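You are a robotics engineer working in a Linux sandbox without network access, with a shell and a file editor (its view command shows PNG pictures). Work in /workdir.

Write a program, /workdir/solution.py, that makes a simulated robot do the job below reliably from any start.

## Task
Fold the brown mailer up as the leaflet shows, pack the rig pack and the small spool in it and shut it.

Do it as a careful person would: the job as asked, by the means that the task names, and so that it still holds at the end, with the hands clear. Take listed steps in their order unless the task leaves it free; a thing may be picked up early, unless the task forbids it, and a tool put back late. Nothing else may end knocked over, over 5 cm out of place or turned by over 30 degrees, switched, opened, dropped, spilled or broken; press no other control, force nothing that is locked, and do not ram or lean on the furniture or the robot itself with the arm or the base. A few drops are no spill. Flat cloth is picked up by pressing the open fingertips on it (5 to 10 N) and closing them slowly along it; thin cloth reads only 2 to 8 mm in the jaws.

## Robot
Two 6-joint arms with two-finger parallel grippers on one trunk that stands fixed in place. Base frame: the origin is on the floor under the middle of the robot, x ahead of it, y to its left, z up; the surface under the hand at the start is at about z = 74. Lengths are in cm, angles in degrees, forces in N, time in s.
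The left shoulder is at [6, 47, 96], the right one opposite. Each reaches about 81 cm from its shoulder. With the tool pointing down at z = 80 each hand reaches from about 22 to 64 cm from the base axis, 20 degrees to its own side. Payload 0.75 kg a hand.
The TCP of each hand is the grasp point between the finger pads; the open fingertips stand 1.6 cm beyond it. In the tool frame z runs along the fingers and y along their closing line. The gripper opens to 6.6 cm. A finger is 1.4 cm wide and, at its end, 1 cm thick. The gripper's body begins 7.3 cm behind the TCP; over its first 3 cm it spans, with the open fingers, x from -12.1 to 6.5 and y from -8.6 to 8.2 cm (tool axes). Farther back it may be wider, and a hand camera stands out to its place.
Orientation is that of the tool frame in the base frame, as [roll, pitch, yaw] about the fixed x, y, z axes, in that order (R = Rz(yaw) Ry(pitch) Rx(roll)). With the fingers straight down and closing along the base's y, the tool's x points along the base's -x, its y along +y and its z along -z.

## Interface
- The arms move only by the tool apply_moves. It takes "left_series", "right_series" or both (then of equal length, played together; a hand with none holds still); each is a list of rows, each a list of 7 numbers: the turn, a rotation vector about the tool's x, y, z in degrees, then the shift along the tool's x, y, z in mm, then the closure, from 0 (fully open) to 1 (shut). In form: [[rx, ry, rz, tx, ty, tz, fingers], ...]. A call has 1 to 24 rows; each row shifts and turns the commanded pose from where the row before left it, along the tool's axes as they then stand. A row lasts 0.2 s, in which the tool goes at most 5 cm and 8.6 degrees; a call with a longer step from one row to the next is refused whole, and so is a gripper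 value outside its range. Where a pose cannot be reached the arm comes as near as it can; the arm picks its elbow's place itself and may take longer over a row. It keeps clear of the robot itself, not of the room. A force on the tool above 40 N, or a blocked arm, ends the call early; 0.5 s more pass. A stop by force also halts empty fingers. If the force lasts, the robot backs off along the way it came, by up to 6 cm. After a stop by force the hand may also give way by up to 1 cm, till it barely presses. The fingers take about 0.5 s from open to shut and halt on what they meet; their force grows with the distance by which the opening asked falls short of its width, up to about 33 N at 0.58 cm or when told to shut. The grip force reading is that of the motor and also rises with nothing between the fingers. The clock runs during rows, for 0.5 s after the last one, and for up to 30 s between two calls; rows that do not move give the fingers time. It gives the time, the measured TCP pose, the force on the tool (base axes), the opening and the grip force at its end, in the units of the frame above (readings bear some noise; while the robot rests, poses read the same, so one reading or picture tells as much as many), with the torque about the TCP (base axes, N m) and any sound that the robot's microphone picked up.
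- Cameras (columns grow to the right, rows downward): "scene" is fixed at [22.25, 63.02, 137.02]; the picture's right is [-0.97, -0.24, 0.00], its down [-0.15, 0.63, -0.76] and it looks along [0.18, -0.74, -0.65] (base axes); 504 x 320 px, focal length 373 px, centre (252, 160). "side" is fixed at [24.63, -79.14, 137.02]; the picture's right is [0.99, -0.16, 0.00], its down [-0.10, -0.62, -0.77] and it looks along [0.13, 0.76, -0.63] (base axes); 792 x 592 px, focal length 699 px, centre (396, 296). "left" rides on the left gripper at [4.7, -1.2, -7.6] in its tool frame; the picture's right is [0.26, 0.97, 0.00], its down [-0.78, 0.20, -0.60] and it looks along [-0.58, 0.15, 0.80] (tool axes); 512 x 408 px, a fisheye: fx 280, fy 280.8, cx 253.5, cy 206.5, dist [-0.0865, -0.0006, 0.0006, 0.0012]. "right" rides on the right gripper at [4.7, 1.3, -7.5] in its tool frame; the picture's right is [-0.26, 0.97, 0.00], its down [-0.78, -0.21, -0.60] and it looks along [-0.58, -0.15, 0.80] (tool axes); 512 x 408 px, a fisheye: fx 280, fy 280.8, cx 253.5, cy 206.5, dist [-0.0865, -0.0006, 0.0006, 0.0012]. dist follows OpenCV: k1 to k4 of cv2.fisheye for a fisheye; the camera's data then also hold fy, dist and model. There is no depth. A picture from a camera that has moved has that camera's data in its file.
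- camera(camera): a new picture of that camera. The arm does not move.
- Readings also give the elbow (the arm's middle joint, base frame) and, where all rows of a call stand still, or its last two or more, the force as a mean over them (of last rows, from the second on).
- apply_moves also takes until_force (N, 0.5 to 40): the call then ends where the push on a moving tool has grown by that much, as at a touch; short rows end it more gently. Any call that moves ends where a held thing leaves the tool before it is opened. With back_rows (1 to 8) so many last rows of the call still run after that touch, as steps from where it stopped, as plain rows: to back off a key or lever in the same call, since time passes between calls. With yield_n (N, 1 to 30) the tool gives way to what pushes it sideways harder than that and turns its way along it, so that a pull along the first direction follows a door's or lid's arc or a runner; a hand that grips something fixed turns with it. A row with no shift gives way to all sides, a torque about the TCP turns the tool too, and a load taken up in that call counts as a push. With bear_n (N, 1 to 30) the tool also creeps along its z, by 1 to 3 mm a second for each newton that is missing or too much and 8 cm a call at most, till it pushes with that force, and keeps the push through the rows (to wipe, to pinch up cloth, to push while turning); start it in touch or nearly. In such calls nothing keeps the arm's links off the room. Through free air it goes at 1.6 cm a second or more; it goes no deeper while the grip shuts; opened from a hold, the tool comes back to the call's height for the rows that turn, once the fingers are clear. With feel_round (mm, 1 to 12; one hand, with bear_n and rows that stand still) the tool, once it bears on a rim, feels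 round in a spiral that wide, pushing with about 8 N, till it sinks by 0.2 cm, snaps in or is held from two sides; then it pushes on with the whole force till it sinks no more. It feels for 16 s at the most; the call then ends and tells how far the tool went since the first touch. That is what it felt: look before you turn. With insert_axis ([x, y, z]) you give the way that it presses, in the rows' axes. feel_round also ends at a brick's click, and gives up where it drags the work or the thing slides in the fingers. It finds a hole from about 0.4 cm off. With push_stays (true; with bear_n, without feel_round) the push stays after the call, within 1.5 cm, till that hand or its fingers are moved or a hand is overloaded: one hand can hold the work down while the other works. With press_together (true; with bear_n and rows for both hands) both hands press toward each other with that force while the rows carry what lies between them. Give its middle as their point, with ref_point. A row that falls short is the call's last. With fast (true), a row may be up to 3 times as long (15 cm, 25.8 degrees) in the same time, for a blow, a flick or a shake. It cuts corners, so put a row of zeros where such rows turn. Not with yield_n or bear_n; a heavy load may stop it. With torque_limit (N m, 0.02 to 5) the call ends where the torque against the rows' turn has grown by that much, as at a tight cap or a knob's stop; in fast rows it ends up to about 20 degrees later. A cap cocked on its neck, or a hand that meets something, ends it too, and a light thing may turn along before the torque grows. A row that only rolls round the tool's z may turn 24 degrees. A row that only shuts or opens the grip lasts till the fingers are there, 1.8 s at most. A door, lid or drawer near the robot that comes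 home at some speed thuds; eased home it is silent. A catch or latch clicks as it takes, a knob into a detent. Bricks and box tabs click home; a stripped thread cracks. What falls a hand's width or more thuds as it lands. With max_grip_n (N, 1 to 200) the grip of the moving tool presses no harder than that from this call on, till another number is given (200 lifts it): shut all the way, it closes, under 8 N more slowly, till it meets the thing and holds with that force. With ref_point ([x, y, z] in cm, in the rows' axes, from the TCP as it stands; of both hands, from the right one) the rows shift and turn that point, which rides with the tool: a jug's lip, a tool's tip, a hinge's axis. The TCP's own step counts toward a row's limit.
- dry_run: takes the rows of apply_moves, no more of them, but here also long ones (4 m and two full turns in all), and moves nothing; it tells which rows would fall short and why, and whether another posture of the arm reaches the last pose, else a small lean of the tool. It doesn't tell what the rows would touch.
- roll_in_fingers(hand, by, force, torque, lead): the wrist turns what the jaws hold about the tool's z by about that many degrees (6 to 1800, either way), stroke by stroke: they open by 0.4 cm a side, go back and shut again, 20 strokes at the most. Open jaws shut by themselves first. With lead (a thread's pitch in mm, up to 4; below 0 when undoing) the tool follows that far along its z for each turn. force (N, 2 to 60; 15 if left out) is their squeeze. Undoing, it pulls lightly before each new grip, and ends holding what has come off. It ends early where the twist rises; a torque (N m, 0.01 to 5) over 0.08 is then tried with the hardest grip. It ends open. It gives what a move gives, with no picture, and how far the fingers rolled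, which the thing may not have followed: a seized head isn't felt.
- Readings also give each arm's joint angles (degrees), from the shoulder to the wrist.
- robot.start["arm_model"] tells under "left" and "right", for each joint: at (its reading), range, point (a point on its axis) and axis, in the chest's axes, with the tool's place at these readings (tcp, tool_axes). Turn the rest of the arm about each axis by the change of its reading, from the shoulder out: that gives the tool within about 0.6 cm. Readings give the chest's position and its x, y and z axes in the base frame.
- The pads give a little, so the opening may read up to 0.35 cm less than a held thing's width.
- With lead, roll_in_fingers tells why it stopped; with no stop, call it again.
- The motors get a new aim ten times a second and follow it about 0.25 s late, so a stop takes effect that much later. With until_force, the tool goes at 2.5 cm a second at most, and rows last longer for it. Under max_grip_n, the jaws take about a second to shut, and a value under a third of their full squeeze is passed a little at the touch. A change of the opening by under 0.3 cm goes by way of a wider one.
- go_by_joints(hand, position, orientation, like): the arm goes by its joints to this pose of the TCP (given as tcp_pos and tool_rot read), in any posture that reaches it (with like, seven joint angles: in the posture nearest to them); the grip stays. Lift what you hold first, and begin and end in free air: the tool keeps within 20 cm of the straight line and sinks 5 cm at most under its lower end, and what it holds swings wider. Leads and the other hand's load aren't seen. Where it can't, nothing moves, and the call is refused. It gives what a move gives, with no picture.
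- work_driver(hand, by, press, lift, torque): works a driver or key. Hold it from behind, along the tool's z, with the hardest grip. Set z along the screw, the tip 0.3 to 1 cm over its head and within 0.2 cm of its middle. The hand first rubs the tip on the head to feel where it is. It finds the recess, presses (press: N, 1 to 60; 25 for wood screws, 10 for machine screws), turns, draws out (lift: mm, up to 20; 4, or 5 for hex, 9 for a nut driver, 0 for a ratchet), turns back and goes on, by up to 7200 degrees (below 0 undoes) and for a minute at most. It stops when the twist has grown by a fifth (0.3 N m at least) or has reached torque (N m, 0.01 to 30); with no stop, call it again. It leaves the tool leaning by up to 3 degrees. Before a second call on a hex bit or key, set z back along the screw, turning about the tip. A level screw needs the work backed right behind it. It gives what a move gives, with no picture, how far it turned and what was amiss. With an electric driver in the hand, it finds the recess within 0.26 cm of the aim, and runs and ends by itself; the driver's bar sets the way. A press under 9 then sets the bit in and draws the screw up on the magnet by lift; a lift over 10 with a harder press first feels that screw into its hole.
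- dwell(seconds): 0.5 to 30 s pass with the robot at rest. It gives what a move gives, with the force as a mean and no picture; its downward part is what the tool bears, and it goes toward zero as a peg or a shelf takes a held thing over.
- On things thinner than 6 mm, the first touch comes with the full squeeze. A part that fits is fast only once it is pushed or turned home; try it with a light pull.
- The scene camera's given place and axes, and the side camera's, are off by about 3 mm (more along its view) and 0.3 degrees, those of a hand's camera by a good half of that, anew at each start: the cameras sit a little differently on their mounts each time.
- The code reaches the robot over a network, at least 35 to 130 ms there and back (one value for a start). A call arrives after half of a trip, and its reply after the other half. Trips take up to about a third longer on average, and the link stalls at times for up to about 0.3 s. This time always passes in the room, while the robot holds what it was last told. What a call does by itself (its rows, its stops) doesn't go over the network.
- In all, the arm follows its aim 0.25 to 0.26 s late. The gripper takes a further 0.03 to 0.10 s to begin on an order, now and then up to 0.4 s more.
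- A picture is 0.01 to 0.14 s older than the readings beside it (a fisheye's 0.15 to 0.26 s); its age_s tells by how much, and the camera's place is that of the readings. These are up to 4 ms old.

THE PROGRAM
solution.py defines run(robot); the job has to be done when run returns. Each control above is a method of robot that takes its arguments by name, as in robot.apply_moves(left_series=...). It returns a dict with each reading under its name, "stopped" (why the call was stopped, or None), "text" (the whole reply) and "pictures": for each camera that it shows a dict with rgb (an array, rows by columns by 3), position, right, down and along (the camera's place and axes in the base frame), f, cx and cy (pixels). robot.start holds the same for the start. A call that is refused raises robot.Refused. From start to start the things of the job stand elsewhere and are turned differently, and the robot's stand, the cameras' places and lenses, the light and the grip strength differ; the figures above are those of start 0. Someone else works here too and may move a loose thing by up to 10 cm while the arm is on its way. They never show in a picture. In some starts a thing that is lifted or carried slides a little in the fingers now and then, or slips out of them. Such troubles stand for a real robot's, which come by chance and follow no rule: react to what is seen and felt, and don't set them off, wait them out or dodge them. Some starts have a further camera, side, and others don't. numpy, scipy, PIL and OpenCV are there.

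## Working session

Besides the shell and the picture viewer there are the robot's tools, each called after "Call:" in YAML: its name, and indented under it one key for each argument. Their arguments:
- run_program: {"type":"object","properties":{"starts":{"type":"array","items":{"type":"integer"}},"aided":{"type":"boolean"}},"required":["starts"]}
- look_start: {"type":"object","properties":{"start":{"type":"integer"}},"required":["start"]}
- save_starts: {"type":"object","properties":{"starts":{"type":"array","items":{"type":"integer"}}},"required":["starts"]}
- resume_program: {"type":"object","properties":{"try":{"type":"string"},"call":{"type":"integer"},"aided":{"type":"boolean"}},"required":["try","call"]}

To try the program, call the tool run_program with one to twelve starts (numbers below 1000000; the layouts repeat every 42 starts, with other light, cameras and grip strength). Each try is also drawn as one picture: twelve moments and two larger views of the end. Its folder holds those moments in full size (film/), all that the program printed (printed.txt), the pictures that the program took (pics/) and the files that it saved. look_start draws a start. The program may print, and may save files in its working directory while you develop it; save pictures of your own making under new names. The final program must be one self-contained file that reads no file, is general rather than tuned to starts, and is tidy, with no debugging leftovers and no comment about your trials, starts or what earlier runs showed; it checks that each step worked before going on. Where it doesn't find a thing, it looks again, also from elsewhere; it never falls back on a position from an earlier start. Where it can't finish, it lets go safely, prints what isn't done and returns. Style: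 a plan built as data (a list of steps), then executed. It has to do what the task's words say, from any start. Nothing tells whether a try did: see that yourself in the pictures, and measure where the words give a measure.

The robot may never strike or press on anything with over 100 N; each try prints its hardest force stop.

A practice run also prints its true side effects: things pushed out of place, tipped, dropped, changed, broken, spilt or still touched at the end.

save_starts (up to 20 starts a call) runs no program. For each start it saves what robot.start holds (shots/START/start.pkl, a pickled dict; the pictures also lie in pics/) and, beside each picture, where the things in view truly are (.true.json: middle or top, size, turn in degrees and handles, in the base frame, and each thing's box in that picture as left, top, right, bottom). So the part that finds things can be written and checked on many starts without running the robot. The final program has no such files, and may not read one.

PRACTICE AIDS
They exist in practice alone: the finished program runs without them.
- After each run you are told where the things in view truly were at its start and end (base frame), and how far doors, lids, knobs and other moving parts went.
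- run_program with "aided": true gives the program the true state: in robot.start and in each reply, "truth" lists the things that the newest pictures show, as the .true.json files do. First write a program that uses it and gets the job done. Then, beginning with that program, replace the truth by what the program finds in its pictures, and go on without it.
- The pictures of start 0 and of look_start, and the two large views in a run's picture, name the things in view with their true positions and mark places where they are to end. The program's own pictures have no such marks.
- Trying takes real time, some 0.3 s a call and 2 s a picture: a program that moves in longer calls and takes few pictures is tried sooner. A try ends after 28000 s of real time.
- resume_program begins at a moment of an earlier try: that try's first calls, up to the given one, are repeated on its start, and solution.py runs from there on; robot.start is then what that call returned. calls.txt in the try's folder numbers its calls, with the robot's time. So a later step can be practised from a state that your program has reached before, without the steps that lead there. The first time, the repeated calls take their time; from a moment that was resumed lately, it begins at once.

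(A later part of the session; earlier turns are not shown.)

Call:
run_program:
  starts: [66,67,68,70,71,72,73,74,75,76,77,78]
  aided: true

```text
start 66: the program ran to its end; ended at 467 s after 304 calls; force stops 0; side effects: none; picture: runs/090_start66/film.png
truly, at the start (base frame, cm): brown mailer middle [36.4, 11.4, 74.1], turned -68.0 degrees; rig pack middle [49.7, -20.2, 75.7], turned -45.0 degrees; brown mailer inside top [36.8, 11.6, 74.3], turned -68.0 degrees; small spool middle [43.2, -26.8, 75.7], turned -45.0 degrees; order board middle [46.6, -23.4, 74.4], turned -45.0 degrees; brown mailer front wall middle [29.0, 8.3, 74.1], turned to 0.0 degrees (shut 90.0, open 0.0); brown mailer left outer wall middle [31.9, 22.3, 74.1], turned to -0.0 degrees (shut 90.0, open 0.0); brown mailer left front ear middle [25.0, 18.3, 74.1], turned to -0.0 degrees (shut 90.0, open 0.0); brown mailer right inner wall middle [43.3, -5.4, 74.1], turned to -0.0 degrees (shut 90.0, open 0.0); brown mailer left wall top middle [30.7, 25.3, 74.1], turned to -0.0 degrees (shut 90.0, open 0.0); brown mailer back wall middle [43.9, 14.5, 74.1], turned to -0.0 degrees (shut 90.0, open 0.0); brown mailer right wall top middle [42.1, -2.5, 74.1], turned to -0.0 degrees (shut 90.0, open 0.0); brown mailer left back ear middle [39.6, 24.3, 74.1], turned to 0.0 degrees (shut 90.0, open 0.0); brown mailer right front ear middle [33.2, -1.5, 74.1], turned to -0.0 degrees (shut 90.0, open 0.0); brown mailer left inner wall middle [29.5, 28.2, 74.1], turned to -0.0 degrees (shut 90.0, open 0.0); brown mailer right outer wall middle [40.9, 0.5, 74.1], turned to -0.0 degrees (shut 90.0, open 0.0)
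truly, at the end (base frame, cm): brown mailer middle [36.0, 15.2, 74.1], turned -104.0 degrees; rig pack middle [49.7, -20.2, 75.7], turned -45.0 degrees; brown mailer inside top [36.4, 15.1, 74.3], turned -104.0 degrees; small spool middle [43.2, -26.8, 75.7], turned -45.0 degrees; brown mailer left wall top middle [39.1, 27.3, 79.0], turned to 37.4 degrees (shut 90.0, open 0.0); blue beaded hook middle [41.2, -42.6, 75.6], turned -96.0 degrees; brown mailer left inner wall middle [38.4, 24.7, 80.3], turned to 71.5 degrees (shut 90.0, open 0.0); yellow beaded hook middle [32.7, -40.8, 75.6], turned -82.0 degrees; red beaded hook middle [50.9, -41.2, 75.6], turned -76.0 degrees; brown mailer left lid wing middle [49.7, 21.8, 81.7], turned to 0.3 degrees (shut 90.0, open 0.0); brown mailer left outer wall middle [38.6, 25.5, 76.4], turned to 51.5 degrees (shut 90.0, open 0.0); blue rig braid middle [42.0, -52.8, 75.0]; yellow rig braid middle [34.0, -51.3, 75.0]; brown mailer left front ear middle [35.1, 24.5, 77.1], turned to 82.9 degrees (shut 90.0, open 0.0); rig parts board middle [42.0, -52.5, 74.7], turned -90.0 degrees; brown mailer left back ear middle [41.9, 22.5, 77.5], turned to 89.1 degrees (shut 90.0, open 0.0)
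truly, parts that move: brown mailer front wall turns from 90 (shut) to 0 (open) degrees: 0 at the start, 0 to 147.8 on the way, 84.7 at the end; brown mailer left outer wall turns from 90 (shut) to 0 (open) degrees: -0 at the start, -0 to 90.5 on the way, 51.5 at the end; brown mailer left front ear turns from 90 (shut) to 0 (open) degrees: -0 at the start, -26.2 to 145.7 on the way, 82.9 at the end; brown mailer right inner wall turns from 90 (shut) to 0 (open) degrees: -0 at the start, -0 to 0.9 on the way, 0.8 at the end; brown mailer left wall top turns from 90 (shut) to 0 (open) degrees: -0 at the start, -0 to 71.7 on the way, 37.4 at the end; brown mailer back wall turns from 90 (shut) to 0 (open) degrees: -0 at the start, -0 to 133.2 on the way, 70.9 at the end; brown mailer right wall top turns from 90 (shut) to 0 (open) degrees: -0 at the start, -0.7 to 1.2 on the way, 1 at the end; brown mailer left back ear turns from 90 (shut) to 0 (open) degrees: 0 at the start, -14.9 to 155.9 on the way, 89.1 at the end
FAILED closing the left side

start 67: the program ran to its end; ended at 331 s after 368 calls; force stops 0; side effects: none; picture: runs/090_start67/film.png
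truly, at the start (base frame, cm): brown mailer middle [36.8, 12.2, 74.1], turned -85.0 degrees; rig pack middle [35.3, -15.1, 75.7], turned -5.0 degrees; brown mailer inside top [37.2, 12.2, 74.3], turned -85.0 degrees; small spool middle [34.6, -24.3, 75.7], turned -5.0 degrees; order board middle [35.0, -19.5, 74.4], turned -5.0 degrees; brown mailer front wall middle [28.8, 11.6, 74.1], turned to 0.0 degrees (shut 90.0, open 0.0); brown mailer right inner wall middle [38.2, -5.9, 74.1], turned to -0.0 degrees (shut 90.0, open 0.0); brown mailer left front ear middle [28.0, 22.3, 74.1], turned to -0.0 degrees (shut 90.0, open 0.0); brown mailer left outer wall middle [35.8, 23.9, 74.1], turned to -0.0 degrees (shut 90.0, open 0.0); brown mailer right wall top middle [38.0, -2.7, 74.1], turned to -0.0 degrees (shut 90.0, open 0.0); brown mailer back wall middle [44.8, 12.9, 74.1], turned to -0.0 degrees (shut 90.0, open 0.0); brown mailer left wall top middle [35.5, 27.2, 74.1], turned to -0.0 degrees (shut 90.0, open 0.0); brown mailer right front ear middle [29.8, 0.9, 74.1], turned to -0.0 degrees (shut 90.0, open 0.0); brown mailer right outer wall middle [37.7, 0.5, 74.1], turned to -0.0 degrees (shut 90.0, open 0.0); brown mailer left back ear middle [43.8, 23.6, 74.1], turned to 0.0 degrees (shut 90.0, open 0.0); brown mailer left inner wall middle [35.3, 30.3, 74.1], turned to -0.0 degrees (shut 90.0, open 0.0)
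truly, at the end (base frame, cm): brown mailer middle [34.8, 18.5, 74.2], turned -83.0 degrees; rig pack middle [35.3, -15.1, 75.7], turned -5.0 degrees; brown mailer inside top [35.2, 18.5, 74.3], turned -83.0 degrees; small spool middle [34.6, -24.3, 75.7], turned -5.0 degrees; blue beaded hook middle [36.2, -37.6, 75.6], turned -96.0 degrees; red beaded hook middle [45.9, -36.2, 75.6], turned -76.0 degrees; brown mailer left back ear middle [41.4, 29.5, 75.7], turned to 44.0 degrees (shut 90.0, open 0.0); blue rig braid middle [37.0, -47.8, 75.0]; red rig braid middle [45.8, -46.9, 75.0]; rig parts board middle [37.0, -47.5, 74.7], turned -90.0 degrees; brown mailer left inner wall middle [32.5, 36.5, 74.2], turned to -0.0 degrees (shut 90.0, open 0.0); brown mailer left wall top middle [32.9, 33.3, 74.2], turned to -0.1 degrees (shut 90.0, open 0.0); yellow beaded hook middle [27.7, -35.8, 75.6], turned -82.0 degrees; yellow rig braid middle [29.0, -46.3, 75.0]; brown mailer left outer wall middle [33.3, 30.1, 74.2], turned to 0.1 degrees (shut 90.0, open 0.0); brown mailer left lid wing middle [49.4, 30.2, 74.2], turned to 0.5 degrees (shut 90.0, open 0.0)
truly, parts that move: brown mailer front wall turns from 90 (shut) to 0 (open) degrees: 0 at the start, 0 to 0.4 on the way, 0.3 at the end; brown mailer right inner wall turns from 90 (shut) to 0 (open) degrees: -0 at the start, -0 to -0 on the way, -0 at the end; brown mailer left front ear turns from 90 (shut) to 0 (open) degrees: -0 at the start, -0 to -0 on the way, 0 at the end; brown mailer left outer wall turns from 90 (shut) to 0 (open) degrees: -0 at the start, -0 to 0.2 on the way, 0.1 at the end; brown mailer right wall top turns from 90 (shut) to 0 (open) degrees: -0 at the start, -0 to 0.1 on the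 way, 0.1 at the end; brown mailer back wall turns from 90 (shut) to 0 (open) degrees: -0 at the start, -0.1 to 0.1 on the way, -0 at the end; brown mailer left wall top turns from 90 (shut) to 0 (open) degrees: -0 at the start, -0.1 to -0 on the way, -0.1 at the end; brown mailer right front ear turns from 90 (shut) to 0 (open) degrees: -0 at the start, -0 to 1 on the way, 0.9 at the end
FAILED folding the front wall up

start 68: the program ran to its end; ended at 691 s after 426 calls; force stops 0; side effects: none; picture: runs/090_start68/film.png
truly, at the start (base frame, cm): brown mailer middle [33.0, 14.7, 74.1], turned -103.0 degrees; rig pack middle [44.6, -23.3, 75.7], turned -175.0 degrees; brown mailer inside top [33.4, 14.6, 74.3], turned -103.0 degrees; small spool middle [43.7, -14.0, 75.7], turned -175.0 degrees; order board middle [44.2, -18.8, 74.4], turned -175.0 degrees; brown mailer back wall middle [40.9, 12.9, 74.1], turned to -0.0 degrees (shut 90.0, open 0.0); brown mailer left back ear middle [43.1, 23.4, 74.1], turned to 0.0 degrees (shut 90.0, open 0.0); brown mailer left outer wall middle [35.6, 26.1, 74.1], turned to -0.0 degrees (shut 90.0, open 0.0); brown mailer left wall top middle [36.3, 29.3, 74.1], turned to -0.0 degrees (shut 90.0, open 0.0); brown mailer front wall middle [25.2, 16.4, 74.1], turned to 0.0 degrees (shut 90.0, open 0.0); brown mailer left front ear middle [27.7, 26.9, 74.1], turned to -0.0 degrees (shut 90.0, open 0.0); brown mailer lid middle [48.6, 11.2, 74.1], turned to -0.0 degrees (shut 90.0, open 0.0); brown mailer left lid wing middle [50.8, 20.8, 74.1], turned to 0.0 degrees (shut 90.0, open 0.0); brown mailer left inner wall middle [37.0, 32.4, 74.1], turned to -0.0 degrees (shut 90.0, open 0.0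); brown mailer right inner wall middle [29.1, -3.0, 74.1], turned to -0.0 degrees (shut 90.0, open 0.0); brown mailer right back ear middle [38.4, 2.5, 74.1], turned to 0.0 degrees (shut 90.0, open 0.0)
truly, at the end (base frame, cm): brown mailer middle [31.5, 10.7, 74.1], turned -98.0 degrees; brown mailer inside top [31.9, 10.7, 74.3], turned -98.0 degrees; small spool middle [30.7, 7.0, 75.1], turned -162.0 degrees; red beaded hook middle [45.9, -36.2, 75.6], turned -76.0 degrees; blue beaded hook middle [36.2, -37.6, 75.6], turned -96.0 degrees; red rig braid middle [45.8, -46.9, 75.0]; blue rig braid middle [37.0, -47.8, 75.0]; rig parts board middle [37.0, -47.5, 74.7], turned -90.0 degrees; yellow beaded hook middle [27.7, -35.8, 75.6], turned -82.0 degrees; yellow rig braid middle [29.0, -46.3, 75.0]; brown mailer left wall top middle [32.7, 19.2, 79.9], turned to 90.8 degrees (shut 90.0, open 0.0); red lead weight middle [46.0, -55.7, 75.7], turned -95.0 degrees; blue lead weight middle [37.0, -57.2, 75.7], turned -80.0 degrees; yellow lead weight middle [29.6, -54.7, 75.7], turned -104.0 degrees; brown mailer left back ear middle [35.8, 18.7, 77.0], turned to 89.4 degrees (shut 90.0, open 0.0); brown mailer left outer wall middle [32.8, 19.5, 77.1], turned to 89.5 degrees (shut 90.0, open 0.0)
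truly, parts that move: brown mailer back wall turns from 90 (shut) to 0 (open) degrees: -0 at the start, -0.1 to 133.8 on the way, 86.4 at the end; brown mailer left back ear turns from 90 (shut) to 0 (open) degrees: 0 at the start, -13.9 to 158.7 on the way, 89.4 at the end; brown mailer left outer wall turns from 90 (shut) to 0 (open) degrees: -0 at the start, -0 to 90.5 on the way, 89.5 at the end; brown mailer left wall top turns from 90 (shut) to 0 (open) degrees: -0 at the start, -0.1 to 93.8 on the way, 90.8 at the end; brown mailer front wall turns from 90 (shut) to 0 (open) degrees: 0 at the start, 0 to 150 on the way, 83.9 at the end; brown mailer left front ear turns from 90 (shut) to 0 (open) degrees: -0 at the start, -32.6 to 140.2 on the way, 89.4 at the end; brown mailer lid turns from 90 (shut) to 0 (open) degrees: -0 at the start, -83.3 to 96.6 on the way, 92.8 at the end; brown mailer left lid wing turns from 90 (shut) to 0 (open) degrees: 0 at the start, 0 to 164 on the way, 94.1 at the end
FAILED folding the wings and the tuck flap in and shutting the lid

start 70: the program ran to its end; ended at 686 s after 362 calls; force stops 1, the hardest at 49 N; side effects: post box right inner is still touched; picture: runs/090_start70/film.png
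truly, at the start (base frame, cm): brown mailer middle [32.5, 8.2, 74.1], turned -98.0 degrees; rig pack middle [38.2, -31.4, 75.7], turned -103.0 degrees; brown mailer inside top [32.9, 8.1, 74.3], turned -98.0 degrees; small spool middle [29.1, -29.3, 75.7], turned -103.0 degrees; order board middle [33.8, -30.4, 74.4], turned -103.0 degrees; yellow beaded hook middle [27.7, -45.8, 75.6], turned -82.0 degrees; brown mailer right front ear middle [23.2, -1.4, 74.1], turned to -0.0 degrees (shut 90.0, open 0.0); brown mailer right outer wall middle [30.9, -3.5, 74.1], turned to -0.0 degrees (shut 90.0, open 0.0); brown mailer front wall middle [24.5, 9.3, 74.1], turned to 0.0 degrees (shut 90.0, open 0.0); blue beaded hook middle [36.2, -47.6, 75.6], turned -96.0 degrees; brown mailer right wall top middle [30.5, -6.7, 74.1], turned to -0.0 degrees (shut 90.0, open 0.0); red beaded hook middle [45.9, -46.2, 75.6], turned -76.0 degrees; brown mailer right back ear middle [38.9, -3.5, 74.1], turned to 0.0 degrees (shut 90.0, open 0.0); brown mailer back wall middle [40.5, 7.1, 74.1], turned to -0.0 degrees (shut 90.0, open 0.0); brown mailer right inner wall middle [30.1, -9.8, 74.1], turned to -0.0 degrees (shut 90.0, open 0.0); brown mailer left front ear middle [26.1, 19.9, 74.1], turned to -0.0 degrees (shut 90.0, open 0.0)
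truly, at the end (base frame, cm): brown mailer middle [35.2, -34.9, 84.3], turned -56.0 degrees; rig pack middle [38.0, -35.5, 75.7], turned -94.0 degrees; brown mailer inside top [35.6, -34.8, 84.3], turned -56.0 degrees; small spool middle [29.1, -29.4, 75.7], turned -103.0 degrees; brown mailer right inner wall middle [40.0, -36.5, 100.8], turned to -46.7 degrees (shut 90.0, open 0.0); brown mailer right wall top middle [39.1, -36.7, 97.8], turned to 34.2 degrees (shut 90.0, open 0.0); brown mailer right outer wall middle [38.3, -37.6, 94.9], turned to 35.1 degrees (shut 90.0, open 0.0); brown mailer right front ear middle [34.7, -35.5, 93.9], turned to 87.0 degrees (shut 90.0, open 0.0); brown mailer right back ear middle [40.5, -35.6, 92.1], turned to 87.4 degrees (shut 90.0, open 0.0); brown mailer right lid wing middle [46.6, -29.3, 94.2], turned to 25.6 degrees (shut 90.0, open 0.0); brown mailer front wall middle [30.3, -32.3, 86.9], turned to 84.7 degrees (shut 90.0, open 0.0); brown mailer back wall middle [40.5, -32.2, 83.9], turned to 88.7 degrees (shut 90.0, open 0.0); brown mailer lid middle [44.6, -26.3, 85.3], turned to -44.2 degrees (shut 90.0, open 0.0); brown mailer tuck flap middle [50.3, -21.4, 85.7], turned to -0.9 degrees (shut 90.0, open 0.0); brown mailer left inner wall middle [33.4, -29.1, 78.2], turned to 87.8 degrees (shut 90.0, open 0.0); brown mailer left front ear middle [30.2, -29.0, 78.7], turned to 89.4 degrees (shut 90.0, open 0.0)
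truly, parts that move: brown mailer right front ear turns from 90 (shut) to 0 (open) degrees: -0 at the start, -37.9 to 152.5 on the way, 87 at the end; brown mailer right outer wall turns from 90 (shut) to 0 (open) degrees: -0 at the start, -0.1 to 91.2 on the way, 35.1 at the end; brown mailer front wall turns from 90 (shut) to 0 (open) degrees: 0 at the start, 0 to 151.4 on the way, 84.7 at the end; brown mailer right wall top turns from 90 (shut) to 0 (open) degrees: -0 at the start, -0.1 to 75.9 on the way, 34.2 at the end; brown mailer right back ear turns from 90 (shut) to 0 (open) degrees: 0 at the start, -3.3 to 153.4 on the way, 87.4 at the end; brown mailer back wall turns from 90 (shut) to 0 (open) degrees: -0 at the start, -0 to 133.5 on the way, 88.7 at the end; brown mailer right inner wall turns from 90 (shut) to 0 (open) degrees: -0 at the start, -85.9 to 0.7 on the way, -46.7 at the end; brown mailer left front ear turns from 90 (shut) to 0 (open) degrees: -0 at the start, -37.9 to 144.3 on the way, 89.4 at the end
FAILED closing the right side

start 71: the program ran to its end; ended at 720 s after 480 calls; force stops 2, the hardest at 40 N; side effects: none; picture: runs/090_start71/film.png
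truly, at the start (base frame, cm): brown mailer middle [34.9, 15.0, 74.1], turned -102.0 degrees; rig pack middle [45.7, -10.9, 75.7], turned 5.0 degrees; brown mailer inside top [35.3, 14.9, 74.3], turned -102.0 degrees; small spool middle [46.6, -20.2, 75.7], turned 5.0 degrees; brown mailer right inner wall middle [31.1, -2.7, 74.1], turned to -0.0 degrees (shut 90.0, open 0.0); brown mailer right wall top middle [31.8, 0.4, 74.1], turned to -0.0 degrees (shut 90.0, open 0.0); brown mailer right outer wall middle [32.4, 3.5, 74.1], turned to -0.0 degrees (shut 90.0, open 0.0); order board middle [46.1, -15.4, 74.4], turned 5.0 degrees; brown mailer right back ear middle [40.4, 2.8, 74.1], turned to 0.0 degrees (shut 90.0, open 0.0); brown mailer right front ear middle [24.9, 6.2, 74.1], turned to -0.0 degrees (shut 90.0, open 0.0); brown mailer right lid wing middle [48.5, 2.0, 74.1], turned to 0.0 degrees (shut 90.0, open 0.0); brown mailer left outer wall middle [37.5, 26.5, 74.1], turned to -0.0 degrees (shut 90.0, open 0.0); brown mailer left back ear middle [45.0, 23.8, 74.1], turned to 0.0 degrees (shut 90.0, open 0.0); brown mailer left wall top middle [38.1, 29.7, 74.1], turned to -0.0 degrees (shut 90.0, open 0.0); brown mailer back wall middle [42.8, 13.3, 74.1], turned to -0.0 degrees (shut 90.0, open 0.0); brown mailer left front ear middle [29.5, 27.2, 74.1], turned to -0.0 degrees (shut 90.0, open 0.0)
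truly, at the end (base frame, cm): brown mailer middle [31.6, 10.4, 74.1], turned -99.0 degrees; red beaded hook middle [45.9, -36.2, 75.6], turned -76.0 degrees; blue beaded hook middle [36.2, -37.6, 75.6], turned -96.0 degrees; blue rig braid middle [37.0, -47.8, 75.0]; red rig braid middle [45.8, -46.9, 75.0]; rig parts board middle [37.0, -47.5, 74.7], turned -90.0 degrees; yellow beaded hook middle [27.7, -35.8, 75.6], turned -82.0 degrees; yellow rig braid middle [29.0, -46.3, 75.0]; brown mailer left wall top middle [32.9, 18.8, 80.0], turned to 89.2 degrees (shut 90.0, open 0.0); red lead weight middle [46.0, -55.7, 75.7], turned -95.0 degrees; blue lead weight middle [37.0, -57.2, 75.7], turned -80.0 degrees; yellow lead weight middle [29.6, -54.7, 75.7], turned -104.0 degrees; brown mailer left back ear middle [35.9, 18.4, 77.1], turned to 89.4 degrees (shut 90.0, open 0.0); brown mailer left outer wall middle [32.9, 19.2, 77.1], turned to 89.5 degrees (shut 90.0, open 0.0); brown mailer left lid wing middle [33.4, 17.8, 77.6], turned to 92.6 degrees (shut 90.0, open 0.0); brown mailer left inner wall middle [32.8, 18.5, 77.1], turned to 90.1 degrees (shut 90.0, open 0.0)
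truly, parts that move: brown mailer right inner wall turns from 90 (shut) to 0 (open) degrees: -0 at the start, -0.1 to 110.8 on the way, 87.8 at the end; brown mailer right wall top turns from 90 (shut) to 0 (open) degrees: -0 at the start, -0.1 to 97.3 on the way, 91.5 at the end; brown mailer right outer wall turns from 90 (shut) to 0 (open) degrees: -0 at the start, -0.1 to 90.4 on the way, 89.5 at the end; brown mailer right back ear turns from 90 (shut) to 0 (open) degrees: 0 at the start, -2.2 to 150.3 on the way, 89.4 at the end; brown mailer right front ear turns from 90 (shut) to 0 (open) degrees: -0 at the start, -31.2 to 144.3 on the way, 89.4 at the end; brown mailer right lid wing turns from 90 (shut) to 0 (open) degrees: 0 at the start, 0 to 172 on the way, 103.3 at the end; brown mailer left outer wall turns from 90 (shut) to 0 (open) degrees: -0 at the start, -0 to 90.5 on the way, 89.5 at the end; brown mailer left back ear turns from 90 (shut) to 0 (open) degrees: 0 at the start, -12.8 to 148.1 on the way, 89.4 at the end

start 72: the program ran to its end; ended at 793 s after 514 calls; force stops 1, the hardest at 40 N; side effects: none; picture: runs/090_start72/film.png
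truly, at the start (base frame, cm): brown mailer middle [39.7, 15.3, 74.1], turned -85.0 degrees; rig pack middle [42.0, -21.9, 75.7], turned 158.0 degrees; brown mailer inside top [40.1, 15.4, 74.3], turned -85.0 degrees; small spool middle [45.5, -13.3, 75.7], turned 158.0 degrees; order board middle [43.7, -17.8, 74.4], turned 158.0 degrees; brown mailer right inner wall middle [41.1, -2.7, 74.1], turned to -0.0 degrees (shut 90.0, open 0.0); brown mailer front wall middle [31.7, 14.7, 74.1], turned to 0.0 degrees (shut 90.0, open 0.0); brown mailer back wall middle [47.7, 16.0, 74.1], turned to -0.0 degrees (shut 90.0, open 0.0); brown mailer right wall top middle [40.9, 0.4, 74.1], turned to -0.0 degrees (shut 90.0, open 0.0); brown mailer left outer wall middle [38.7, 27.0, 74.1], turned to -0.0 degrees (shut 90.0, open 0.0); brown mailer left front ear middle [30.9, 25.4, 74.1], turned to -0.0 degrees (shut 90.0, open 0.0); brown mailer left back ear middle [46.7, 26.7, 74.1], turned to 0.0 degrees (shut 90.0, open 0.0); brown mailer left wall top middle [38.4, 30.3, 74.1], turned to -0.0 degrees (shut 90.0, open 0.0); brown mailer right outer wall middle [40.6, 3.6, 74.1], turned to -0.0 degrees (shut 90.0, open 0.0); brown mailer right front ear middle [32.7, 4.0, 74.1], turned to -0.0 degrees (shut 90.0, open 0.0); brown mailer right back ear middle [48.4, 5.3, 74.1], turned to 0.0 degrees (shut 90.0, open 0.0)
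truly, at the end (base frame, cm): brown mailer middle [31.6, 10.7, 74.1], turned -100.0 degrees; blue beaded hook middle [41.2, -37.6, 75.6], turned -96.0 degrees; yellow beaded hook middle [32.7, -35.8, 75.6], turned -82.0 degrees; blue rig braid middle [42.0, -47.8, 75.0]; red beaded hook middle [50.9, -36.2, 75.6], turned -76.0 degrees; yellow rig braid middle [34.0, -46.3, 75.0]; rig parts board middle [42.0, -47.5, 74.7], turned -90.0 degrees; red rig braid middle [50.8, -46.9, 75.0]; brown mailer left wall top middle [33.1, 19.0, 79.9], turned to 90.9 degrees (shut 90.0, open 0.0); yellow lead weight middle [34.6, -54.7, 75.7], turned -104.0 degrees; blue lead weight middle [42.0, -57.2, 75.7], turned -80.0 degrees; red lead weight middle [51.0, -55.7, 75.7], turned -95.0 degrees; brown mailer left outer wall middle [33.2, 19.4, 77.1], turned to 89.5 degrees (shut 90.0, open 0.0); brown mailer left inner wall middle [33.0, 18.7, 77.1], turned to 88.3 degrees (shut 90.0, open 0.0); brown mailer left lid wing middle [33.3, 17.7, 77.7], turned to 101.9 degrees (shut 90.0, open 0.0); brown mailer left front ear middle [30.0, 19.6, 77.1], turned to 89.4 degrees (shut 90.0, open 0.0)
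truly, parts that move: brown mailer right inner wall turns from 90 (shut) to 0 (open) degrees: -0 at the start, -0 to 110.2 on the way, 89.2 at the end; brown mailer front wall turns from 90 (shut) to 0 (open) degrees: 0 at the start, 0 to 153.1 on the way, 84.2 at the end; brown mailer back wall turns from 90 (shut) to 0 (open) degrees: -0 at the start, -0.1 to 134.9 on the way, 87.9 at the end; brown mailer right wall top turns from 90 (shut) to 0 (open) degrees: -0 at the start, -0 to 97.6 on the way, 90.1 at the end; brown mailer left outer wall turns from 90 (shut) to 0 (open) degrees: -0 at the start, -0 to 90.6 on the way, 89.5 at the end; brown mailer left front ear turns from 90 (shut) to 0 (open) degrees: -0 at the start, -43.8 to 138.1 on the way, 89.4 at the end; brown mailer left back ear turns from 90 (shut) to 0 (open) degrees: 0 at the start, -14.1 to 161.3 on the way, 89.4 at the end; brown mailer left wall top turns from 90 (shut) to 0 (open) degrees: -0 at the start, -0 to 94 on the way, 90.9 at the end

start 73: the program ran to its end; ended at 752 s after 358 calls; force stops 1, the hardest at 40 N; side effects: none; picture: runs/090_start73/film.png
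truly, at the start (base frame, cm): brown mailer middle [35.8, 12.1, 74.1], turned -82.0 degrees; rig pack middle [42.8, -25.0, 75.7], turned -89.0 degrees; brown mailer inside top [36.2, 12.1, 74.3], turned -82.0 degrees; small spool middle [33.5, -25.1, 75.7], turned -89.0 degrees; brown mailer front wall middle [27.9, 11.0, 74.1], turned to 0.0 degrees (shut 90.0, open 0.0); brown mailer right front ear middle [29.4, 0.4, 74.1], turned to -0.0 degrees (shut 90.0, open 0.0); order board middle [38.3, -25.0, 74.4], turned -89.0 degrees; brown mailer right outer wall middle [37.4, 0.4, 74.1], turned to -0.0 degrees (shut 90.0, open 0.0); brown mailer right inner wall middle [38.2, -5.9, 74.1], turned to -0.0 degrees (shut 90.0, open 0.0); brown mailer right wall top middle [37.8, -2.8, 74.1], turned to -0.0 degrees (shut 90.0, open 0.0); brown mailer left front ear middle [26.6, 21.7, 74.1], turned to -0.0 degrees (shut 90.0, open 0.0); brown mailer back wall middle [43.8, 13.2, 74.1], turned to -0.0 degrees (shut 90.0, open 0.0); brown mailer left outer wall middle [34.3, 23.7, 74.1], turned to -0.0 degrees (shut 90.0, open 0.0); brown mailer right back ear middle [45.1, 2.5, 74.1], turned to 0.0 degrees (shut 90.0, open 0.0); brown mailer left wall top middle [33.9, 26.9, 74.1], turned to -0.0 degrees (shut 90.0, open 0.0); brown mailer left back ear middle [42.3, 23.8, 74.1], turned to 0.0 degrees (shut 90.0, open 0.0)
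truly, at the end (base frame, cm): brown mailer middle [32.2, 8.0, 74.1], turned -116.0 degrees; rig pack middle [42.8, -25.0, 75.7], turned -89.0 degrees; brown mailer inside top [32.5, 7.8, 74.3], turned -116.0 degrees; small spool middle [33.5, -25.1, 75.7], turned -89.0 degrees; red beaded hook middle [45.9, -41.2, 75.6], turned -76.0 degrees; blue beaded hook middle [36.2, -42.6, 75.6], turned -96.0 degrees; yellow beaded hook middle [27.7, -40.8, 75.6], turned -82.0 degrees; red rig braid middle [45.8, -51.9, 75.0]; blue rig braid middle [37.0, -52.8, 75.0]; brown mailer left inner wall middle [37.7, 19.3, 79.5], turned to 71.5 degrees (shut 90.0, open 0.0); rig parts board middle [37.0, -52.5, 74.7], turned -90.0 degrees; order board middle [38.3, -25.0, 74.4], turned -89.0 degrees; brown mailer left wall top middle [38.4, 20.8, 77.0], turned to 31.9 degrees (shut 90.0, open 0.0); yellow rig braid middle [29.0, -51.3, 75.0]; red lead weight middle [46.0, -60.7, 75.7], turned -95.0 degrees; brown mailer left outer wall middle [37.2, 18.3, 75.4], turned to 26.2 degrees (shut 90.0, open 0.0)
truly, parts that move: brown mailer front wall turns from 90 (shut) to 0 (open) degrees: 0 at the start, 0 to 149.8 on the way, 87.2 at the end; brown mailer right front ear turns from 90 (shut) to 0 (open) degrees: -0 at the start, -32.1 to -0 on the way, -13.2 at the end; brown mailer right outer wall turns from 90 (shut) to 0 (open) degrees: -0 at the start, -0.3 to 2.8 on the way, 0.3 at the end; brown mailer right inner wall turns from 90 (shut) to 0 (open) degrees: -0 at the start, -0 to 1.2 on the way, 1 at the end; brown mailer right wall top turns from 90 (shut) to 0 (open) degrees: -0 at the start, -0.1 to 1.4 on the way, 1.1 at the end; brown mailer left front ear turns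 from 90 (shut) to 0 (open) degrees: -0 at the start, -32.1 to 147.9 on the way, 84.5 at the end; brown mailer back wall turns from 90 (shut) to 0 (open) degrees: -0 at the start, -0 to 132.7 on the way, 71 at the end; brown mailer left outer wall turns from 90 (shut) to 0 (open) degrees: -0 at the start, -0 to 90.5 on the way, 26.2 at the end
FAILED closing the left side

start 74: the program ran to its end; ended at 725 s after 435 calls; force stops 0; side effects: none; picture: runs/090_start74/film.png
truly, at the start (base frame, cm): brown mailer middle [37.3, 13.2, 74.1], turned -60.0 degrees; rig pack middle [50.5, -26.2, 75.7], turned -99.0 degrees; brown mailer inside top [37.7, 13.4, 74.3], turned -60.0 degrees; small spool middle [41.3, -24.7, 75.7], turned -99.0 degrees; brown mailer front wall middle [30.4, 9.2, 74.1], turned to 0.0 degrees (shut 90.0, open 0.0); brown mailer right front ear middle [35.9, 0.0, 74.1], turned to -0.0 degrees (shut 90.0, open 0.0); brown mailer right outer wall middle [43.2, 3.1, 74.1], turned to -0.0 degrees (shut 90.0, open 0.0); brown mailer left front ear middle [25.1, 18.5, 74.1], turned to -0.0 degrees (shut 90.0, open 0.0); brown mailer back wall middle [44.3, 17.3, 74.1], turned to -0.0 degrees (shut 90.0, open 0.0); brown mailer right wall top middle [44.9, 0.3, 74.1], turned to -0.0 degrees (shut 90.0, open 0.0); brown mailer left outer wall middle [31.4, 23.4, 74.1], turned to -0.0 degrees (shut 90.0, open 0.0); brown mailer right back ear middle [49.6, 7.9, 74.1], turned to 0.0 degrees (shut 90.0, open 0.0); brown mailer right inner wall middle [46.4, -2.4, 74.1], turned to -0.0 degrees (shut 90.0, open 0.0); brown mailer left wall top middle [29.8, 26.2, 74.1], turned to -0.0 degrees (shut 90.0, open 0.0);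 brown mailer left back ear middle [38.8, 26.5, 74.1], turned to 0.0 degrees (shut 90.0, open 0.0); brown mailer left inner wall middle [28.2, 28.9, 74.1], turned to -0.0 degrees (shut 90.0, open 0.0)
truly, at the end (base frame, cm): brown mailer middle [30.7, 10.8, 74.1], turned -96.0 degrees; brown mailer inside top [31.1, 10.8, 74.3], turned -96.0 degrees; small spool middle [29.7, 7.3, 75.1], turned 94.0 degrees; red beaded hook middle [45.9, -41.2, 75.6], turned -76.0 degrees; blue beaded hook middle [36.2, -42.6, 75.6], turned -96.0 degrees; yellow beaded hook middle [27.7, -40.8, 75.6], turned -82.0 degrees; red rig braid middle [45.8, -51.9, 75.0]; blue rig braid middle [37.0, -52.8, 75.0]; brown mailer left wall top middle [31.6, 19.3, 79.9], turned to 92.2 degrees (shut 90.0, open 0.0); rig parts board middle [37.0, -52.5, 74.7], turned -90.0 degrees; order board middle [46.1, -25.5, 74.4], turned -99.0 degrees; yellow rig braid middle [29.0, -51.3, 75.0]; brown mailer left back ear middle [34.7, 19.0, 77.0], turned to 89.4 degrees (shut 90.0, open 0.0); brown mailer left outer wall middle [31.7, 19.7, 77.1], turned to 89.5 degrees (shut 90.0, open 0.0); brown mailer left lid wing middle [32.1, 18.1, 77.6], turned to 98.0 degrees (shut 90.0, open 0.0); brown mailer left inner wall middle [31.6, 18.9, 77.1], turned to 87.1 degrees (shut 90.0, open 0.0)
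truly, parts that move: brown mailer front wall turns from 90 (shut) to 0 (open) degrees: 0 at the start, 0 to 150.8 on the way, 84.4 at the end; brown mailer right front ear turns from 90 (shut) to 0 (open) degrees: -0 at the start, -35.9 to 125.1 on the way, 89.4 at the end; brown mailer right outer wall turns from 90 (shut) to 0 (open) degrees: -0 at the start, -0.1 to 90.5 on the way, 89.5 at the end; brown mailer left front ear turns from 90 (shut) to 0 (open) degrees: -0 at the start, -35.9 to 153.9 on the way, 89.4 at the end; brown mailer back wall turns from 90 (shut) to 0 (open) degrees: -0 at the start, -0.2 to 134.7 on the way, 86.8 at the end; brown mailer right wall top turns from 90 (shut) to 0 (open) degrees: -0 at the start, -0 to 97.6 on the way, 92.6 at the end; brown mailer left outer wall turns from 90 (shut) to 0 (open) degrees: -0 at the start, -0 to 90.5 on the way, 89.5 at the end; brown mailer right back ear turns from 90 (shut) to 0 (open) degrees: 0 at the start, -1.2 to 149.9 on the way, 89.4 at the end

start 75: the program ran to its end; ended at 846 s after 514 calls; force stops 0; side effects: none; picture: runs/090_start75/film.png
truly, at the start (base frame, cm): brown mailer middle [34.1, 24.6, 74.1], turned -123.0 degrees; rig pack middle [36.0, -4.2, 75.7], turned 17.0 degrees; brown mailer inside top [34.4, 24.4, 74.3], turned -123.0 degrees; small spool middle [38.6, -13.2, 75.7], turned 17.0 degrees; order board middle [37.3, -8.6, 74.4], turned 17.0 degrees; brown mailer right lid wing middle [42.2, 7.7, 74.1], turned to 0.0 degrees (shut 90.0, open 0.0); brown mailer right back ear middle [35.0, 11.3, 74.1], turned to 0.0 degrees (shut 90.0, open 0.0); brown mailer left wall top middle [42.2, 37.2, 74.1], turned to -0.0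 degrees (shut 90.0, open 0.0); brown mailer left back ear middle [46.6, 29.3, 74.1], turned to 0.0 degrees (shut 90.0, open 0.0); brown mailer left outer wall middle [40.4, 34.5, 74.1], turned to -0.0 degrees (shut 90.0, open 0.0); brown mailer right inner wall middle [24.3, 9.3, 74.1], turned to -0.0 degrees (shut 90.0, open 0.0); brown mailer left inner wall middle [43.9, 39.8, 74.1], turned to -0.0 degrees (shut 90.0, open 0.0); brown mailer right wall top middle [26.0, 12.0, 74.1], turned to -0.0 degrees (shut 90.0, open 0.0); brown mailer right outer wall middle [27.8, 14.7, 74.1], turned to -0.0 degrees (shut 90.0, open 0.0); brown mailer left lid wing middle [52.8, 24.2, 74.1], turned to 0.0 degrees (shut 90.0, open 0.0); brown mailer left front ear middle [33.2, 37.9, 74.1], turned to -0.0 degrees (shut 90.0, open 0.0)
truly, at the end (base frame, cm): brown mailer middle [31.9, 13.4, 74.1], turned -101.0 degrees; blue rig braid middle [37.0, -37.8, 75.0]; red lead weight middle [46.0, -45.7, 75.7], turned -95.0 degrees; red rig braid middle [45.8, -36.9, 75.0]; blue lead weight middle [37.0, -47.2, 75.7], turned -80.0 degrees; rig parts board middle [37.0, -37.5, 74.7], turned -90.0 degrees; brown mailer left wall top middle [33.4, 21.8, 79.9], turned to 91.8 degrees (shut 90.0, open 0.0); yellow lead weight middle [29.6, -44.7, 75.7], turned -104.0 degrees; blue beaded hook middle [36.2, -27.6, 75.6], turned -96.0 degrees; red beaded hook middle [45.9, -26.2, 75.6], turned -76.0 degrees; yellow rig braid middle [29.0, -36.3, 75.0]; brown mailer left outer wall middle [33.5, 22.1, 77.1], turned to 89.5 degrees (shut 90.0, open 0.0); brown mailer left lid wing middle [33.7, 20.7, 77.6], turned to 93.9 degrees (shut 90.0, open 0.0); brown mailer left inner wall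 middle [33.4, 21.4, 77.1], turned to 87.5 degrees (shut 90.0, open 0.0); brown mailer left front ear middle [30.3, 22.3, 77.1], turned to 89.4 degrees (shut 90.0, open 0.0); yellow beaded hook middle [27.7, -25.8, 75.6], turned -82.0 degrees
truly, parts that move: brown mailer right lid wing turns from 90 (shut) to 0 (open) degrees: 0 at the start, 0 to 172 on the way, 103.1 at the end; brown mailer right back ear turns from 90 (shut) to 0 (open) degrees: 0 at the start, -2.6 to 161.4 on the way, 89.4 at the end; brown mailer left wall top turns from 90 (shut) to 0 (open) degrees: -0 at the start, -0.2 to 97.5 on the way, 91.8 at the end; brown mailer left back ear turns from 90 (shut) to 0 (open) degrees: 0 at the start, -13.1 to 147.5 on the way, 89.4 at the end; brown mailer left outer wall turns from 90 (shut) to 0 (open) degrees: -0 at the start, -1.5 to 90.5 on the way, 89.5 at the end; brown mailer right inner wall turns from 90 (shut) to 0 (open) degrees: -0 at the start, -0 to 110 on the way, 87.5 at the end; brown mailer left inner wall turns from 90 (shut) to 0 (open) degrees: -0 at the start, -0.1 to 112.4 on the way, 87.5 at the end; brown mailer right wall top turns from 90 (shut) to 0 (open) degrees: -0 at the start, -0.2 to 96.4 on the way, 91.8 at the end

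start 76: the program ran to its end; ended at 621 s after 421 calls; force stops 0; side effects: none; picture: runs/090_start76/film.png
truly, at the start (base frame, cm): brown mailer middle [37.5, 17.8, 74.1], turned -81.0 degrees; rig pack middle [50.6, -17.1, 75.7], turned -81.0 degrees; brown mailer inside top [37.9, 17.8, 74.3], turned -81.0 degrees; small spool middle [41.5, -18.6, 75.7], turned -81.0 degrees; brown mailer left back ear middle [43.7, 29.6, 74.1], turned to 0.0 degrees (shut 90.0, open 0.0); brown mailer left lid wing middle [51.8, 30.0, 74.1], turned to 0.0 degrees (shut 90.0, open 0.0); brown mailer left outer wall middle [35.7, 29.4, 74.1], turned to -0.0 degrees (shut 90.0, open 0.0); brown mailer left wall top middle [35.2, 32.6, 74.1], turned to -0.0 degrees (shut 90.0, open 0.0); brown mailer back wall middle [45.5, 19.0, 74.1], turned to -0.0 degrees (shut 90.0, open 0.0); brown mailer left inner wall middle [34.7, 35.7, 74.1], turned to -0.0 degrees (shut 90.0, open 0.0); brown mailer lid middle [53.3, 20.3, 74.1], turned to -0.0 degrees (shut 90.0, open 0.0); order board middle [46.2, -17.8, 74.4], turned -81.0 degrees; brown mailer right inner wall middle [40.4, -0.1, 74.1], turned to -0.0 degrees (shut 90.0, open 0.0); brown mailer left front ear middle [28.0, 27.1, 74.1], turned to -0.0 degrees (shut 90.0, open 0.0); brown mailer tuck flap middle [60.7, 21.4, 74.1], turned to -0.0 degrees (shut 90.0, open 0.0); yellow beaded hook middle [32.7, -30.8, 75.6], turned -82.0 degrees
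truly, at the end (base frame, cm): brown mailer middle [31.8, 10.8, 74.1], turned -100.0 degrees; blue beaded hook middle [41.2, -32.6, 75.6], turned -96.0 degrees; blue rig braid middle [42.0, -42.8, 75.0]; rig parts board middle [42.0, -42.5, 74.7], turned -90.0 degrees; yellow rig braid middle [34.0, -41.3, 75.0]; red rig braid middle [50.8, -41.9, 75.0]; yellow lead weight middle [34.6, -49.7, 75.7], turned -104.0 degrees; yellow beaded hook middle [32.7, -30.8, 75.6], turned -82.0 degrees; red beaded hook middle [50.9, -31.2, 75.6], turned -76.0 degrees; blue lead weight middle [42.0, -52.2, 75.7], turned -80.0 degrees; red lead weight middle [51.0, -50.7, 75.7], turned -95.0 degrees; brown mailer left wall top middle [33.2, 19.2, 79.9], turned to 92.5 degrees (shut 90.0, open 0.0); brown mailer left outer wall middle [33.3, 19.6, 77.1], turned to 89.5 degrees (shut 90.0, open 0.0); brown mailer left lid wing middle [33.6, 18.2, 77.6], turned to 94.7 degrees (shut 90.0, open 0.0); brown mailer left inner wall middle [33.2, 18.9, 77.1], turned to 86.8 degrees (shut 90.0, open 0.0); brown mailer left front ear middle [30.1, 19.8, 77.1], turned to 89.4 degrees (shut 90.0, open 0.0)
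truly, parts that move: brown mailer left back ear turns from 90 (shut) to 0 (open) degrees: 0 at the start, -15.6 to 157.4 on the way, 89.4 at the end; brown mailer left lid wing turns from 90 (shut) to 0 (open) degrees: 0 at the start, 0 to 165.4 on the way, 94.7 at the end; brown mailer left outer wall turns from 90 (shut) to 0 (open) degrees: -0 at the start, -0 to 90.5 on the way, 89.5 at the end; brown mailer left wall top turns from 90 (shut) to 0 (open) degrees: -0 at the start, -0 to 97.6 on the way, 92.5 at the end; brown mailer back wall turns from 90 (shut) to 0 (open) degrees: -0 at the start, -0.2 to 134.3 on the way, 87.4 at the end; brown mailer left inner wall turns from 90 (shut) to 0 (open) degrees: -0 at the start, -0 to 111.2 on the way, 86.8 at the end; brown mailer lid turns from 90 (shut) to 0 (open) degrees: -0 at the start, -84.4 to 95.2 on the way, 95.2 at the end; brown mailer right inner wall turns from 90 (shut) to 0 (open) degrees: -0 at the start, -0 to 109.4 on the way, 86.7 at the end

start 77: the program ran to its end; ended at 625 s after 426 calls; force stops 0; side effects: none; picture: runs/090_start77/film.png
truly, at the start (base frame, cm): brown mailer middle [34.1, 15.1, 74.1], turned -101.0 degrees; rig pack middle [35.1, -21.9, 75.7], turned 102.0 degrees; brown mailer inside top [34.5, 15.0, 74.3], turned -101.0 degrees; small spool middle [44.2, -19.9, 75.7], turned 102.0 degrees; brown mailer front wall middle [26.2, 16.5, 74.1], turned to 0.0 degrees (shut 90.0, open 0.0); brown mailer right outer wall middle [32.0, 3.5, 74.1], turned to -0.0 degrees (shut 90.0, open 0.0); brown mailer back wall middle [42.0, 13.6, 74.1], turned to -0.0 degrees (shut 90.0, open 0.0); brown mailer right front ear middle [24.4,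 6.0, 74.1], turned to -0.0 degrees (shut 90.0, open 0.0); brown mailer right back ear middle [39.9, 3.1, 74.1], turned to 0.0 degrees (shut 90.0, open 0.0); brown mailer right wall top middle [31.4, 0.3, 74.1], turned to -0.0 degrees (shut 90.0, open 0.0); order board middle [39.5, -20.9, 74.4], turned 102.0 degrees; brown mailer right inner wall middle [30.8, -2.8, 74.1], turned to -0.0 degrees (shut 90.0, open 0.0); brown mailer left outer wall middle [36.3, 26.6, 74.1], turned to -0.0 degrees (shut 90.0, open 0.0); brown mailer left front ear middle [28.3, 27.1, 74.1], turned to -0.0 degrees (shut 90.0, open 0.0); brown mailer left back ear middle [43.9, 24.2, 74.1], turned to 0.0 degrees (shut 90.0, open 0.0); brown mailer lid middle [49.8, 12.1, 74.1], turned to -0.0 degrees (shut 90.0, open 0.0)
truly, at the end (base frame, cm): brown mailer middle [32.8, 10.0, 74.1], turned -100.0 degrees; blue beaded hook middle [41.2, -37.6, 75.6], turned -96.0 degrees; yellow beaded hook middle [32.7, -35.8, 75.6], turned -82.0 degrees; red beaded hook middle [50.9, -36.2, 75.6], turned -76.0 degrees; blue rig braid middle [42.0, -47.8, 75.0]; rig parts board middle [42.0, -47.5, 74.7], turned -90.0 degrees; yellow rig braid middle [34.0, -46.3, 75.0]; red rig braid middle [50.8, -46.9, 75.0]; brown mailer left wall top middle [34.2, 18.4, 79.9], turned to 92.3 degrees (shut 90.0, open 0.0); yellow lead weight middle [34.6, -54.7, 75.7], turned -104.0 degrees; blue lead weight middle [42.0, -57.2, 75.7], turned -80.0 degrees; brown mailer left outer wall middle [34.3, 18.7, 77.1], turned to 89.5 degrees (shut 90.0, open 0.0); red lead weight middle [51.0, -55.7, 75.7], turned -95.0 degrees; brown mailer left back ear middle [37.3, 17.9, 77.1], turned to 89.4 degrees (shut 90.0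, open 0.0); brown mailer left lid wing middle [34.6, 17.4, 77.9], turned to 92.1 degrees (shut 90.0, open 0.0); brown mailer left inner wall middle [34.1, 18.0, 77.1], turned to 87.0 degrees (shut 90.0, open 0.0)
truly, parts that move: brown mailer front wall turns from 90 (shut) to 0 (open) degrees: 0 at the start, 0 to 152.5 on the way, 84.3 at the end; brown mailer right outer wall turns from 90 (shut) to 0 (open) degrees: -0 at the start, -0.1 to 90.5 on the way, 89.5 at the end; brown mailer back wall turns from 90 (shut) to 0 (open) degrees: -0 at the start, -0.2 to 133.8 on the way, 85.5 at the end; brown mailer right front ear turns from 90 (shut) to 0 (open) degrees: -0 at the start, -42.1 to 148.7 on the way, 89.4 at the end; brown mailer right back ear turns from 90 (shut) to 0 (open) degrees: 0 at the start, -1.8 to 156.6 on the way, 89.4 at the end; brown mailer right wall top turns from 90 (shut) to 0 (open) degrees: -0 at the start, -0 to 98.2 on the way, 92.1 at the end; brown mailer right inner wall turns from 90 (shut) to 0 (open) degrees: -0 at the start, -0 to 111.5 on the way, 87.2 at the end; brown mailer left outer wall turns from 90 (shut) to 0 (open) degrees: -0 at the start, -0 to 90.5 on the way, 89.5 at the end

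start 78: the program ran to its end; ended at 655 s after 430 calls; force stops 1, the hardest at 40 N; side effects: none; picture: runs/090_start78/film.png
truly, at the start (base frame, cm): brown mailer middle [30.9, 27.7, 74.1], turned -85.0 degrees; rig pack middle [47.3, -12.9, 75.7], turned -161.0 degrees; brown mailer inside top [31.3, 27.7, 74.3], turned -85.0 degrees; small spool middle [44.2, -4.2, 75.7], turned -161.0 degrees; brown mailer back wall middle [38.9, 28.4, 74.1], turned to -0.0 degrees (shut 90.0, open 0.0); brown mailer lid middle [46.7, 29.1, 74.1], turned to -0.0 degrees (shut 90.0, open 0.0); brown mailer left back ear middle [37.8, 39.1, 74.1], turned to 0.0 degrees (shut 90.0, open 0.0); brown mailer left lid wing middle [45.9, 38.9, 74.1], turned to 0.0 degrees (shut 90.0, open 0.0); brown mailer right back ear middle [39.7, 17.7, 74.1], turned to 0.0 degrees (shut 90.0, open 0.0); brown mailer left outer wall middle [29.8, 39.4, 74.1], turned to -0.0 degrees (shut 90.0, open 0.0); brown mailer right lid wing middle [47.7, 19.4, 74.1], turned to 0.0 degrees (shut 90.0, open 0.0); brown mailer tuck flap middle [54.2, 29.8, 74.1], turned to -0.0 degrees (shut 90.0, open 0.0); brown mailer left wall top middle [29.5, 42.6, 74.1], turned to -0.0 degrees (shut 90.0, open 0.0); brown mailer right outer wall middle [31.9, 16.0, 74.1], turned to -0.0 degrees (shut 90.0, open 0.0); brown mailer front wall middle [22.9, 26.9, 74.1], turned to 0.0 degrees (shut 90.0, open 0.0); brown mailer left inner wall middle [29.2, 45.7, 74.1], turned to -0.0 degrees (shut 90.0, open 0.0)
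truly, at the end (base frame, cm): brown mailer middle [31.5, 10.7, 74.1], turned -100.0 degrees; blue rig braid middle [37.0, -37.8, 75.0]; red lead weight middle [46.0, -45.7, 75.7], turned -95.0 degrees; red rig braid middle [45.8, -36.9, 75.0]; blue lead weight middle [37.0, -47.2, 75.7], turned -80.0 degrees; rig parts board middle [37.0, -37.5, 74.7], turned -90.0 degrees; blue beaded hook middle [36.2, -27.6, 75.6], turned -96.0 degrees; yellow lead weight middle [29.6, -44.7, 75.7], turned -104.0 degrees; red beaded hook middle [45.9, -26.2, 75.6], turned -76.0 degrees; yellow rig braid middle [29.0, -36.3, 75.0]; brown mailer left wall top middle [33.0, 19.1, 79.9], turned to 91.7 degrees (shut 90.0, open 0.0); brown mailer left outer wall middle [33.0, 19.4, 77.1], turned to 89.5 degrees (shut 90.0, open 0.0); yellow beaded hook middle [27.7, -25.8, 75.6], turned -82.0 degrees; brown mailer left lid wing middle [33.3, 18.0, 77.6], turned to 94.8 degrees (shut 90.0, open 0.0); brown mailer left inner wall middle [32.9, 18.7, 77.1], turned to 87.6 degrees (shut 90.0, open 0.0); brown mailer left front ear middle [29.8, 19.6, 77.1], turned to 89.4 degrees (shut 90.0, open 0.0)
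truly, parts that move: brown mailer back wall turns from 90 (shut) to 0 (open) degrees: -0 at the start, -0 to 133.9 on the way, 87.4 at the end; brown mailer lid turns from 90 (shut) to 0 (open) degrees: -0 at the start, -83 to 95.3 on the way, 95.2 at the end; brown mailer left back ear turns from 90 (shut) to 0 (open) degrees: 0 at the start, -12.5 to 160.3 on the way, 89.4 at the end; brown mailer left lid wing turns from 90 (shut) to 0 (open) degrees: 0 at the start, 0 to 164.7 on the way, 94.8 at the end; brown mailer right back ear turns from 90 (shut) to 0 (open) degrees: 0 at the start, -2 to 155.8 on the way, 89.4 at the end; brown mailer left outer wall turns from 90 (shut) to 0 (open) degrees: -0 at the start, -0 to 90.5 on the way, 89.5 at the end; brown mailer right lid wing turns from 90 (shut) to 0 (open) degrees: 0 at the start, 0 to 172 on the way, 102.7 at the end; brown mailer tuck flap turns from 90 (shut) to 0 (open) degrees: -0 at the start, -2.9 to 106.3 on the way, 83.7 at the end
```

```bash
cd /workdir; cat /tmp/scan.txt | grep -v -E "^[0-9]+ [0-9]+s  $" | cut -c1-200; sed -n '/^carry/,$p' runs/090_start67/log.txt | cut -c1-100 | head -40 | tr '\n' '|' | sed 's/  */ /g'; head -8 runs/090_start67/log.txt | cut -c1-170
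```

```text
3 15s crease_front 0.1 stand 
16 14s crease_front 0.1 joints; pack rig pack -99.0 joints => pack rig pack: the right arm has no room for the joints at [ 31.    9.5 -92. ]
27 4s ratchet front -0.6 stand => ratchet front: the left arm has no room for the stand at [ 31.8  16.7 -93. ]
33 20s hold_back -0.2 things 
34 17s crease_front 0.1 stand 
41 18s ratchet front -0.1 stand 
carry c64| 180,2.2,-1 0.5 table| @73 35.7,18.6,-82 |ratchet front c75| 0,0 0.2 stand| STUCK a row fell short|ratchet front c86| 0,0 0.1 stand| STUCK a row fell short|ratchet front c98| 0,0 0.1 stand| STUCK a row fell short|ratchet front c110| 0,0 0.1 stand| STUCK a row fell short|ratchet front c122| 0,0 0.1 stand| STUCK a row fell short|ratchet front c134| 0,0 0.1 stand| STUCK a row fell short|ratchet front c146| 0,0 0.1 stand| STUCK a row fell short|ratchet front c158| 0,0 0.1 stand| STUCK a row fell short|ratchet front c170| 0,0 0.1 stand| STUCK a row fell short|ratchet front c182| 0,0 0.1 stand| STUCK a row fell short|ratchet front c194| 0,0 0.1 stand| STUCK a row fell short|ratchet front c206| 0,0 0.1 stand| STUCK a row fell short|ratchet front c218|survey c0
    blank off [ 1.   0.3 -0. ]
    scene 1 [ 0.   0.2  0.1 -0.2 -0.   0.2] rms [0.01, 0.03, 0.05, 0.28, 0.08, 0.02]
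    right 7 [-0.4  0.3 -0.5  0.9 -3.1 -0.4 -0.3 -0.1  0.   0.1  0.  -0.1] rms [0.05, 0.06, 0.03, 0.24, 0.16, 0.07]
    left 7 [-0.5  0.2 -0.3  0.7  3.7 -2.1  1.9  0.3 -0.  -0.  -0.  -0.2] rms [0.05, 0.08, 0.05, 0.19, 0.08, 0.11]
    side 1 [-0.2 -0.3  0.2 -0.1 -0.2 -0. ] rms [0.1, 0.08, 0.09, 0.04, 0.0, 0.02]
drag c30
    3,180 
```

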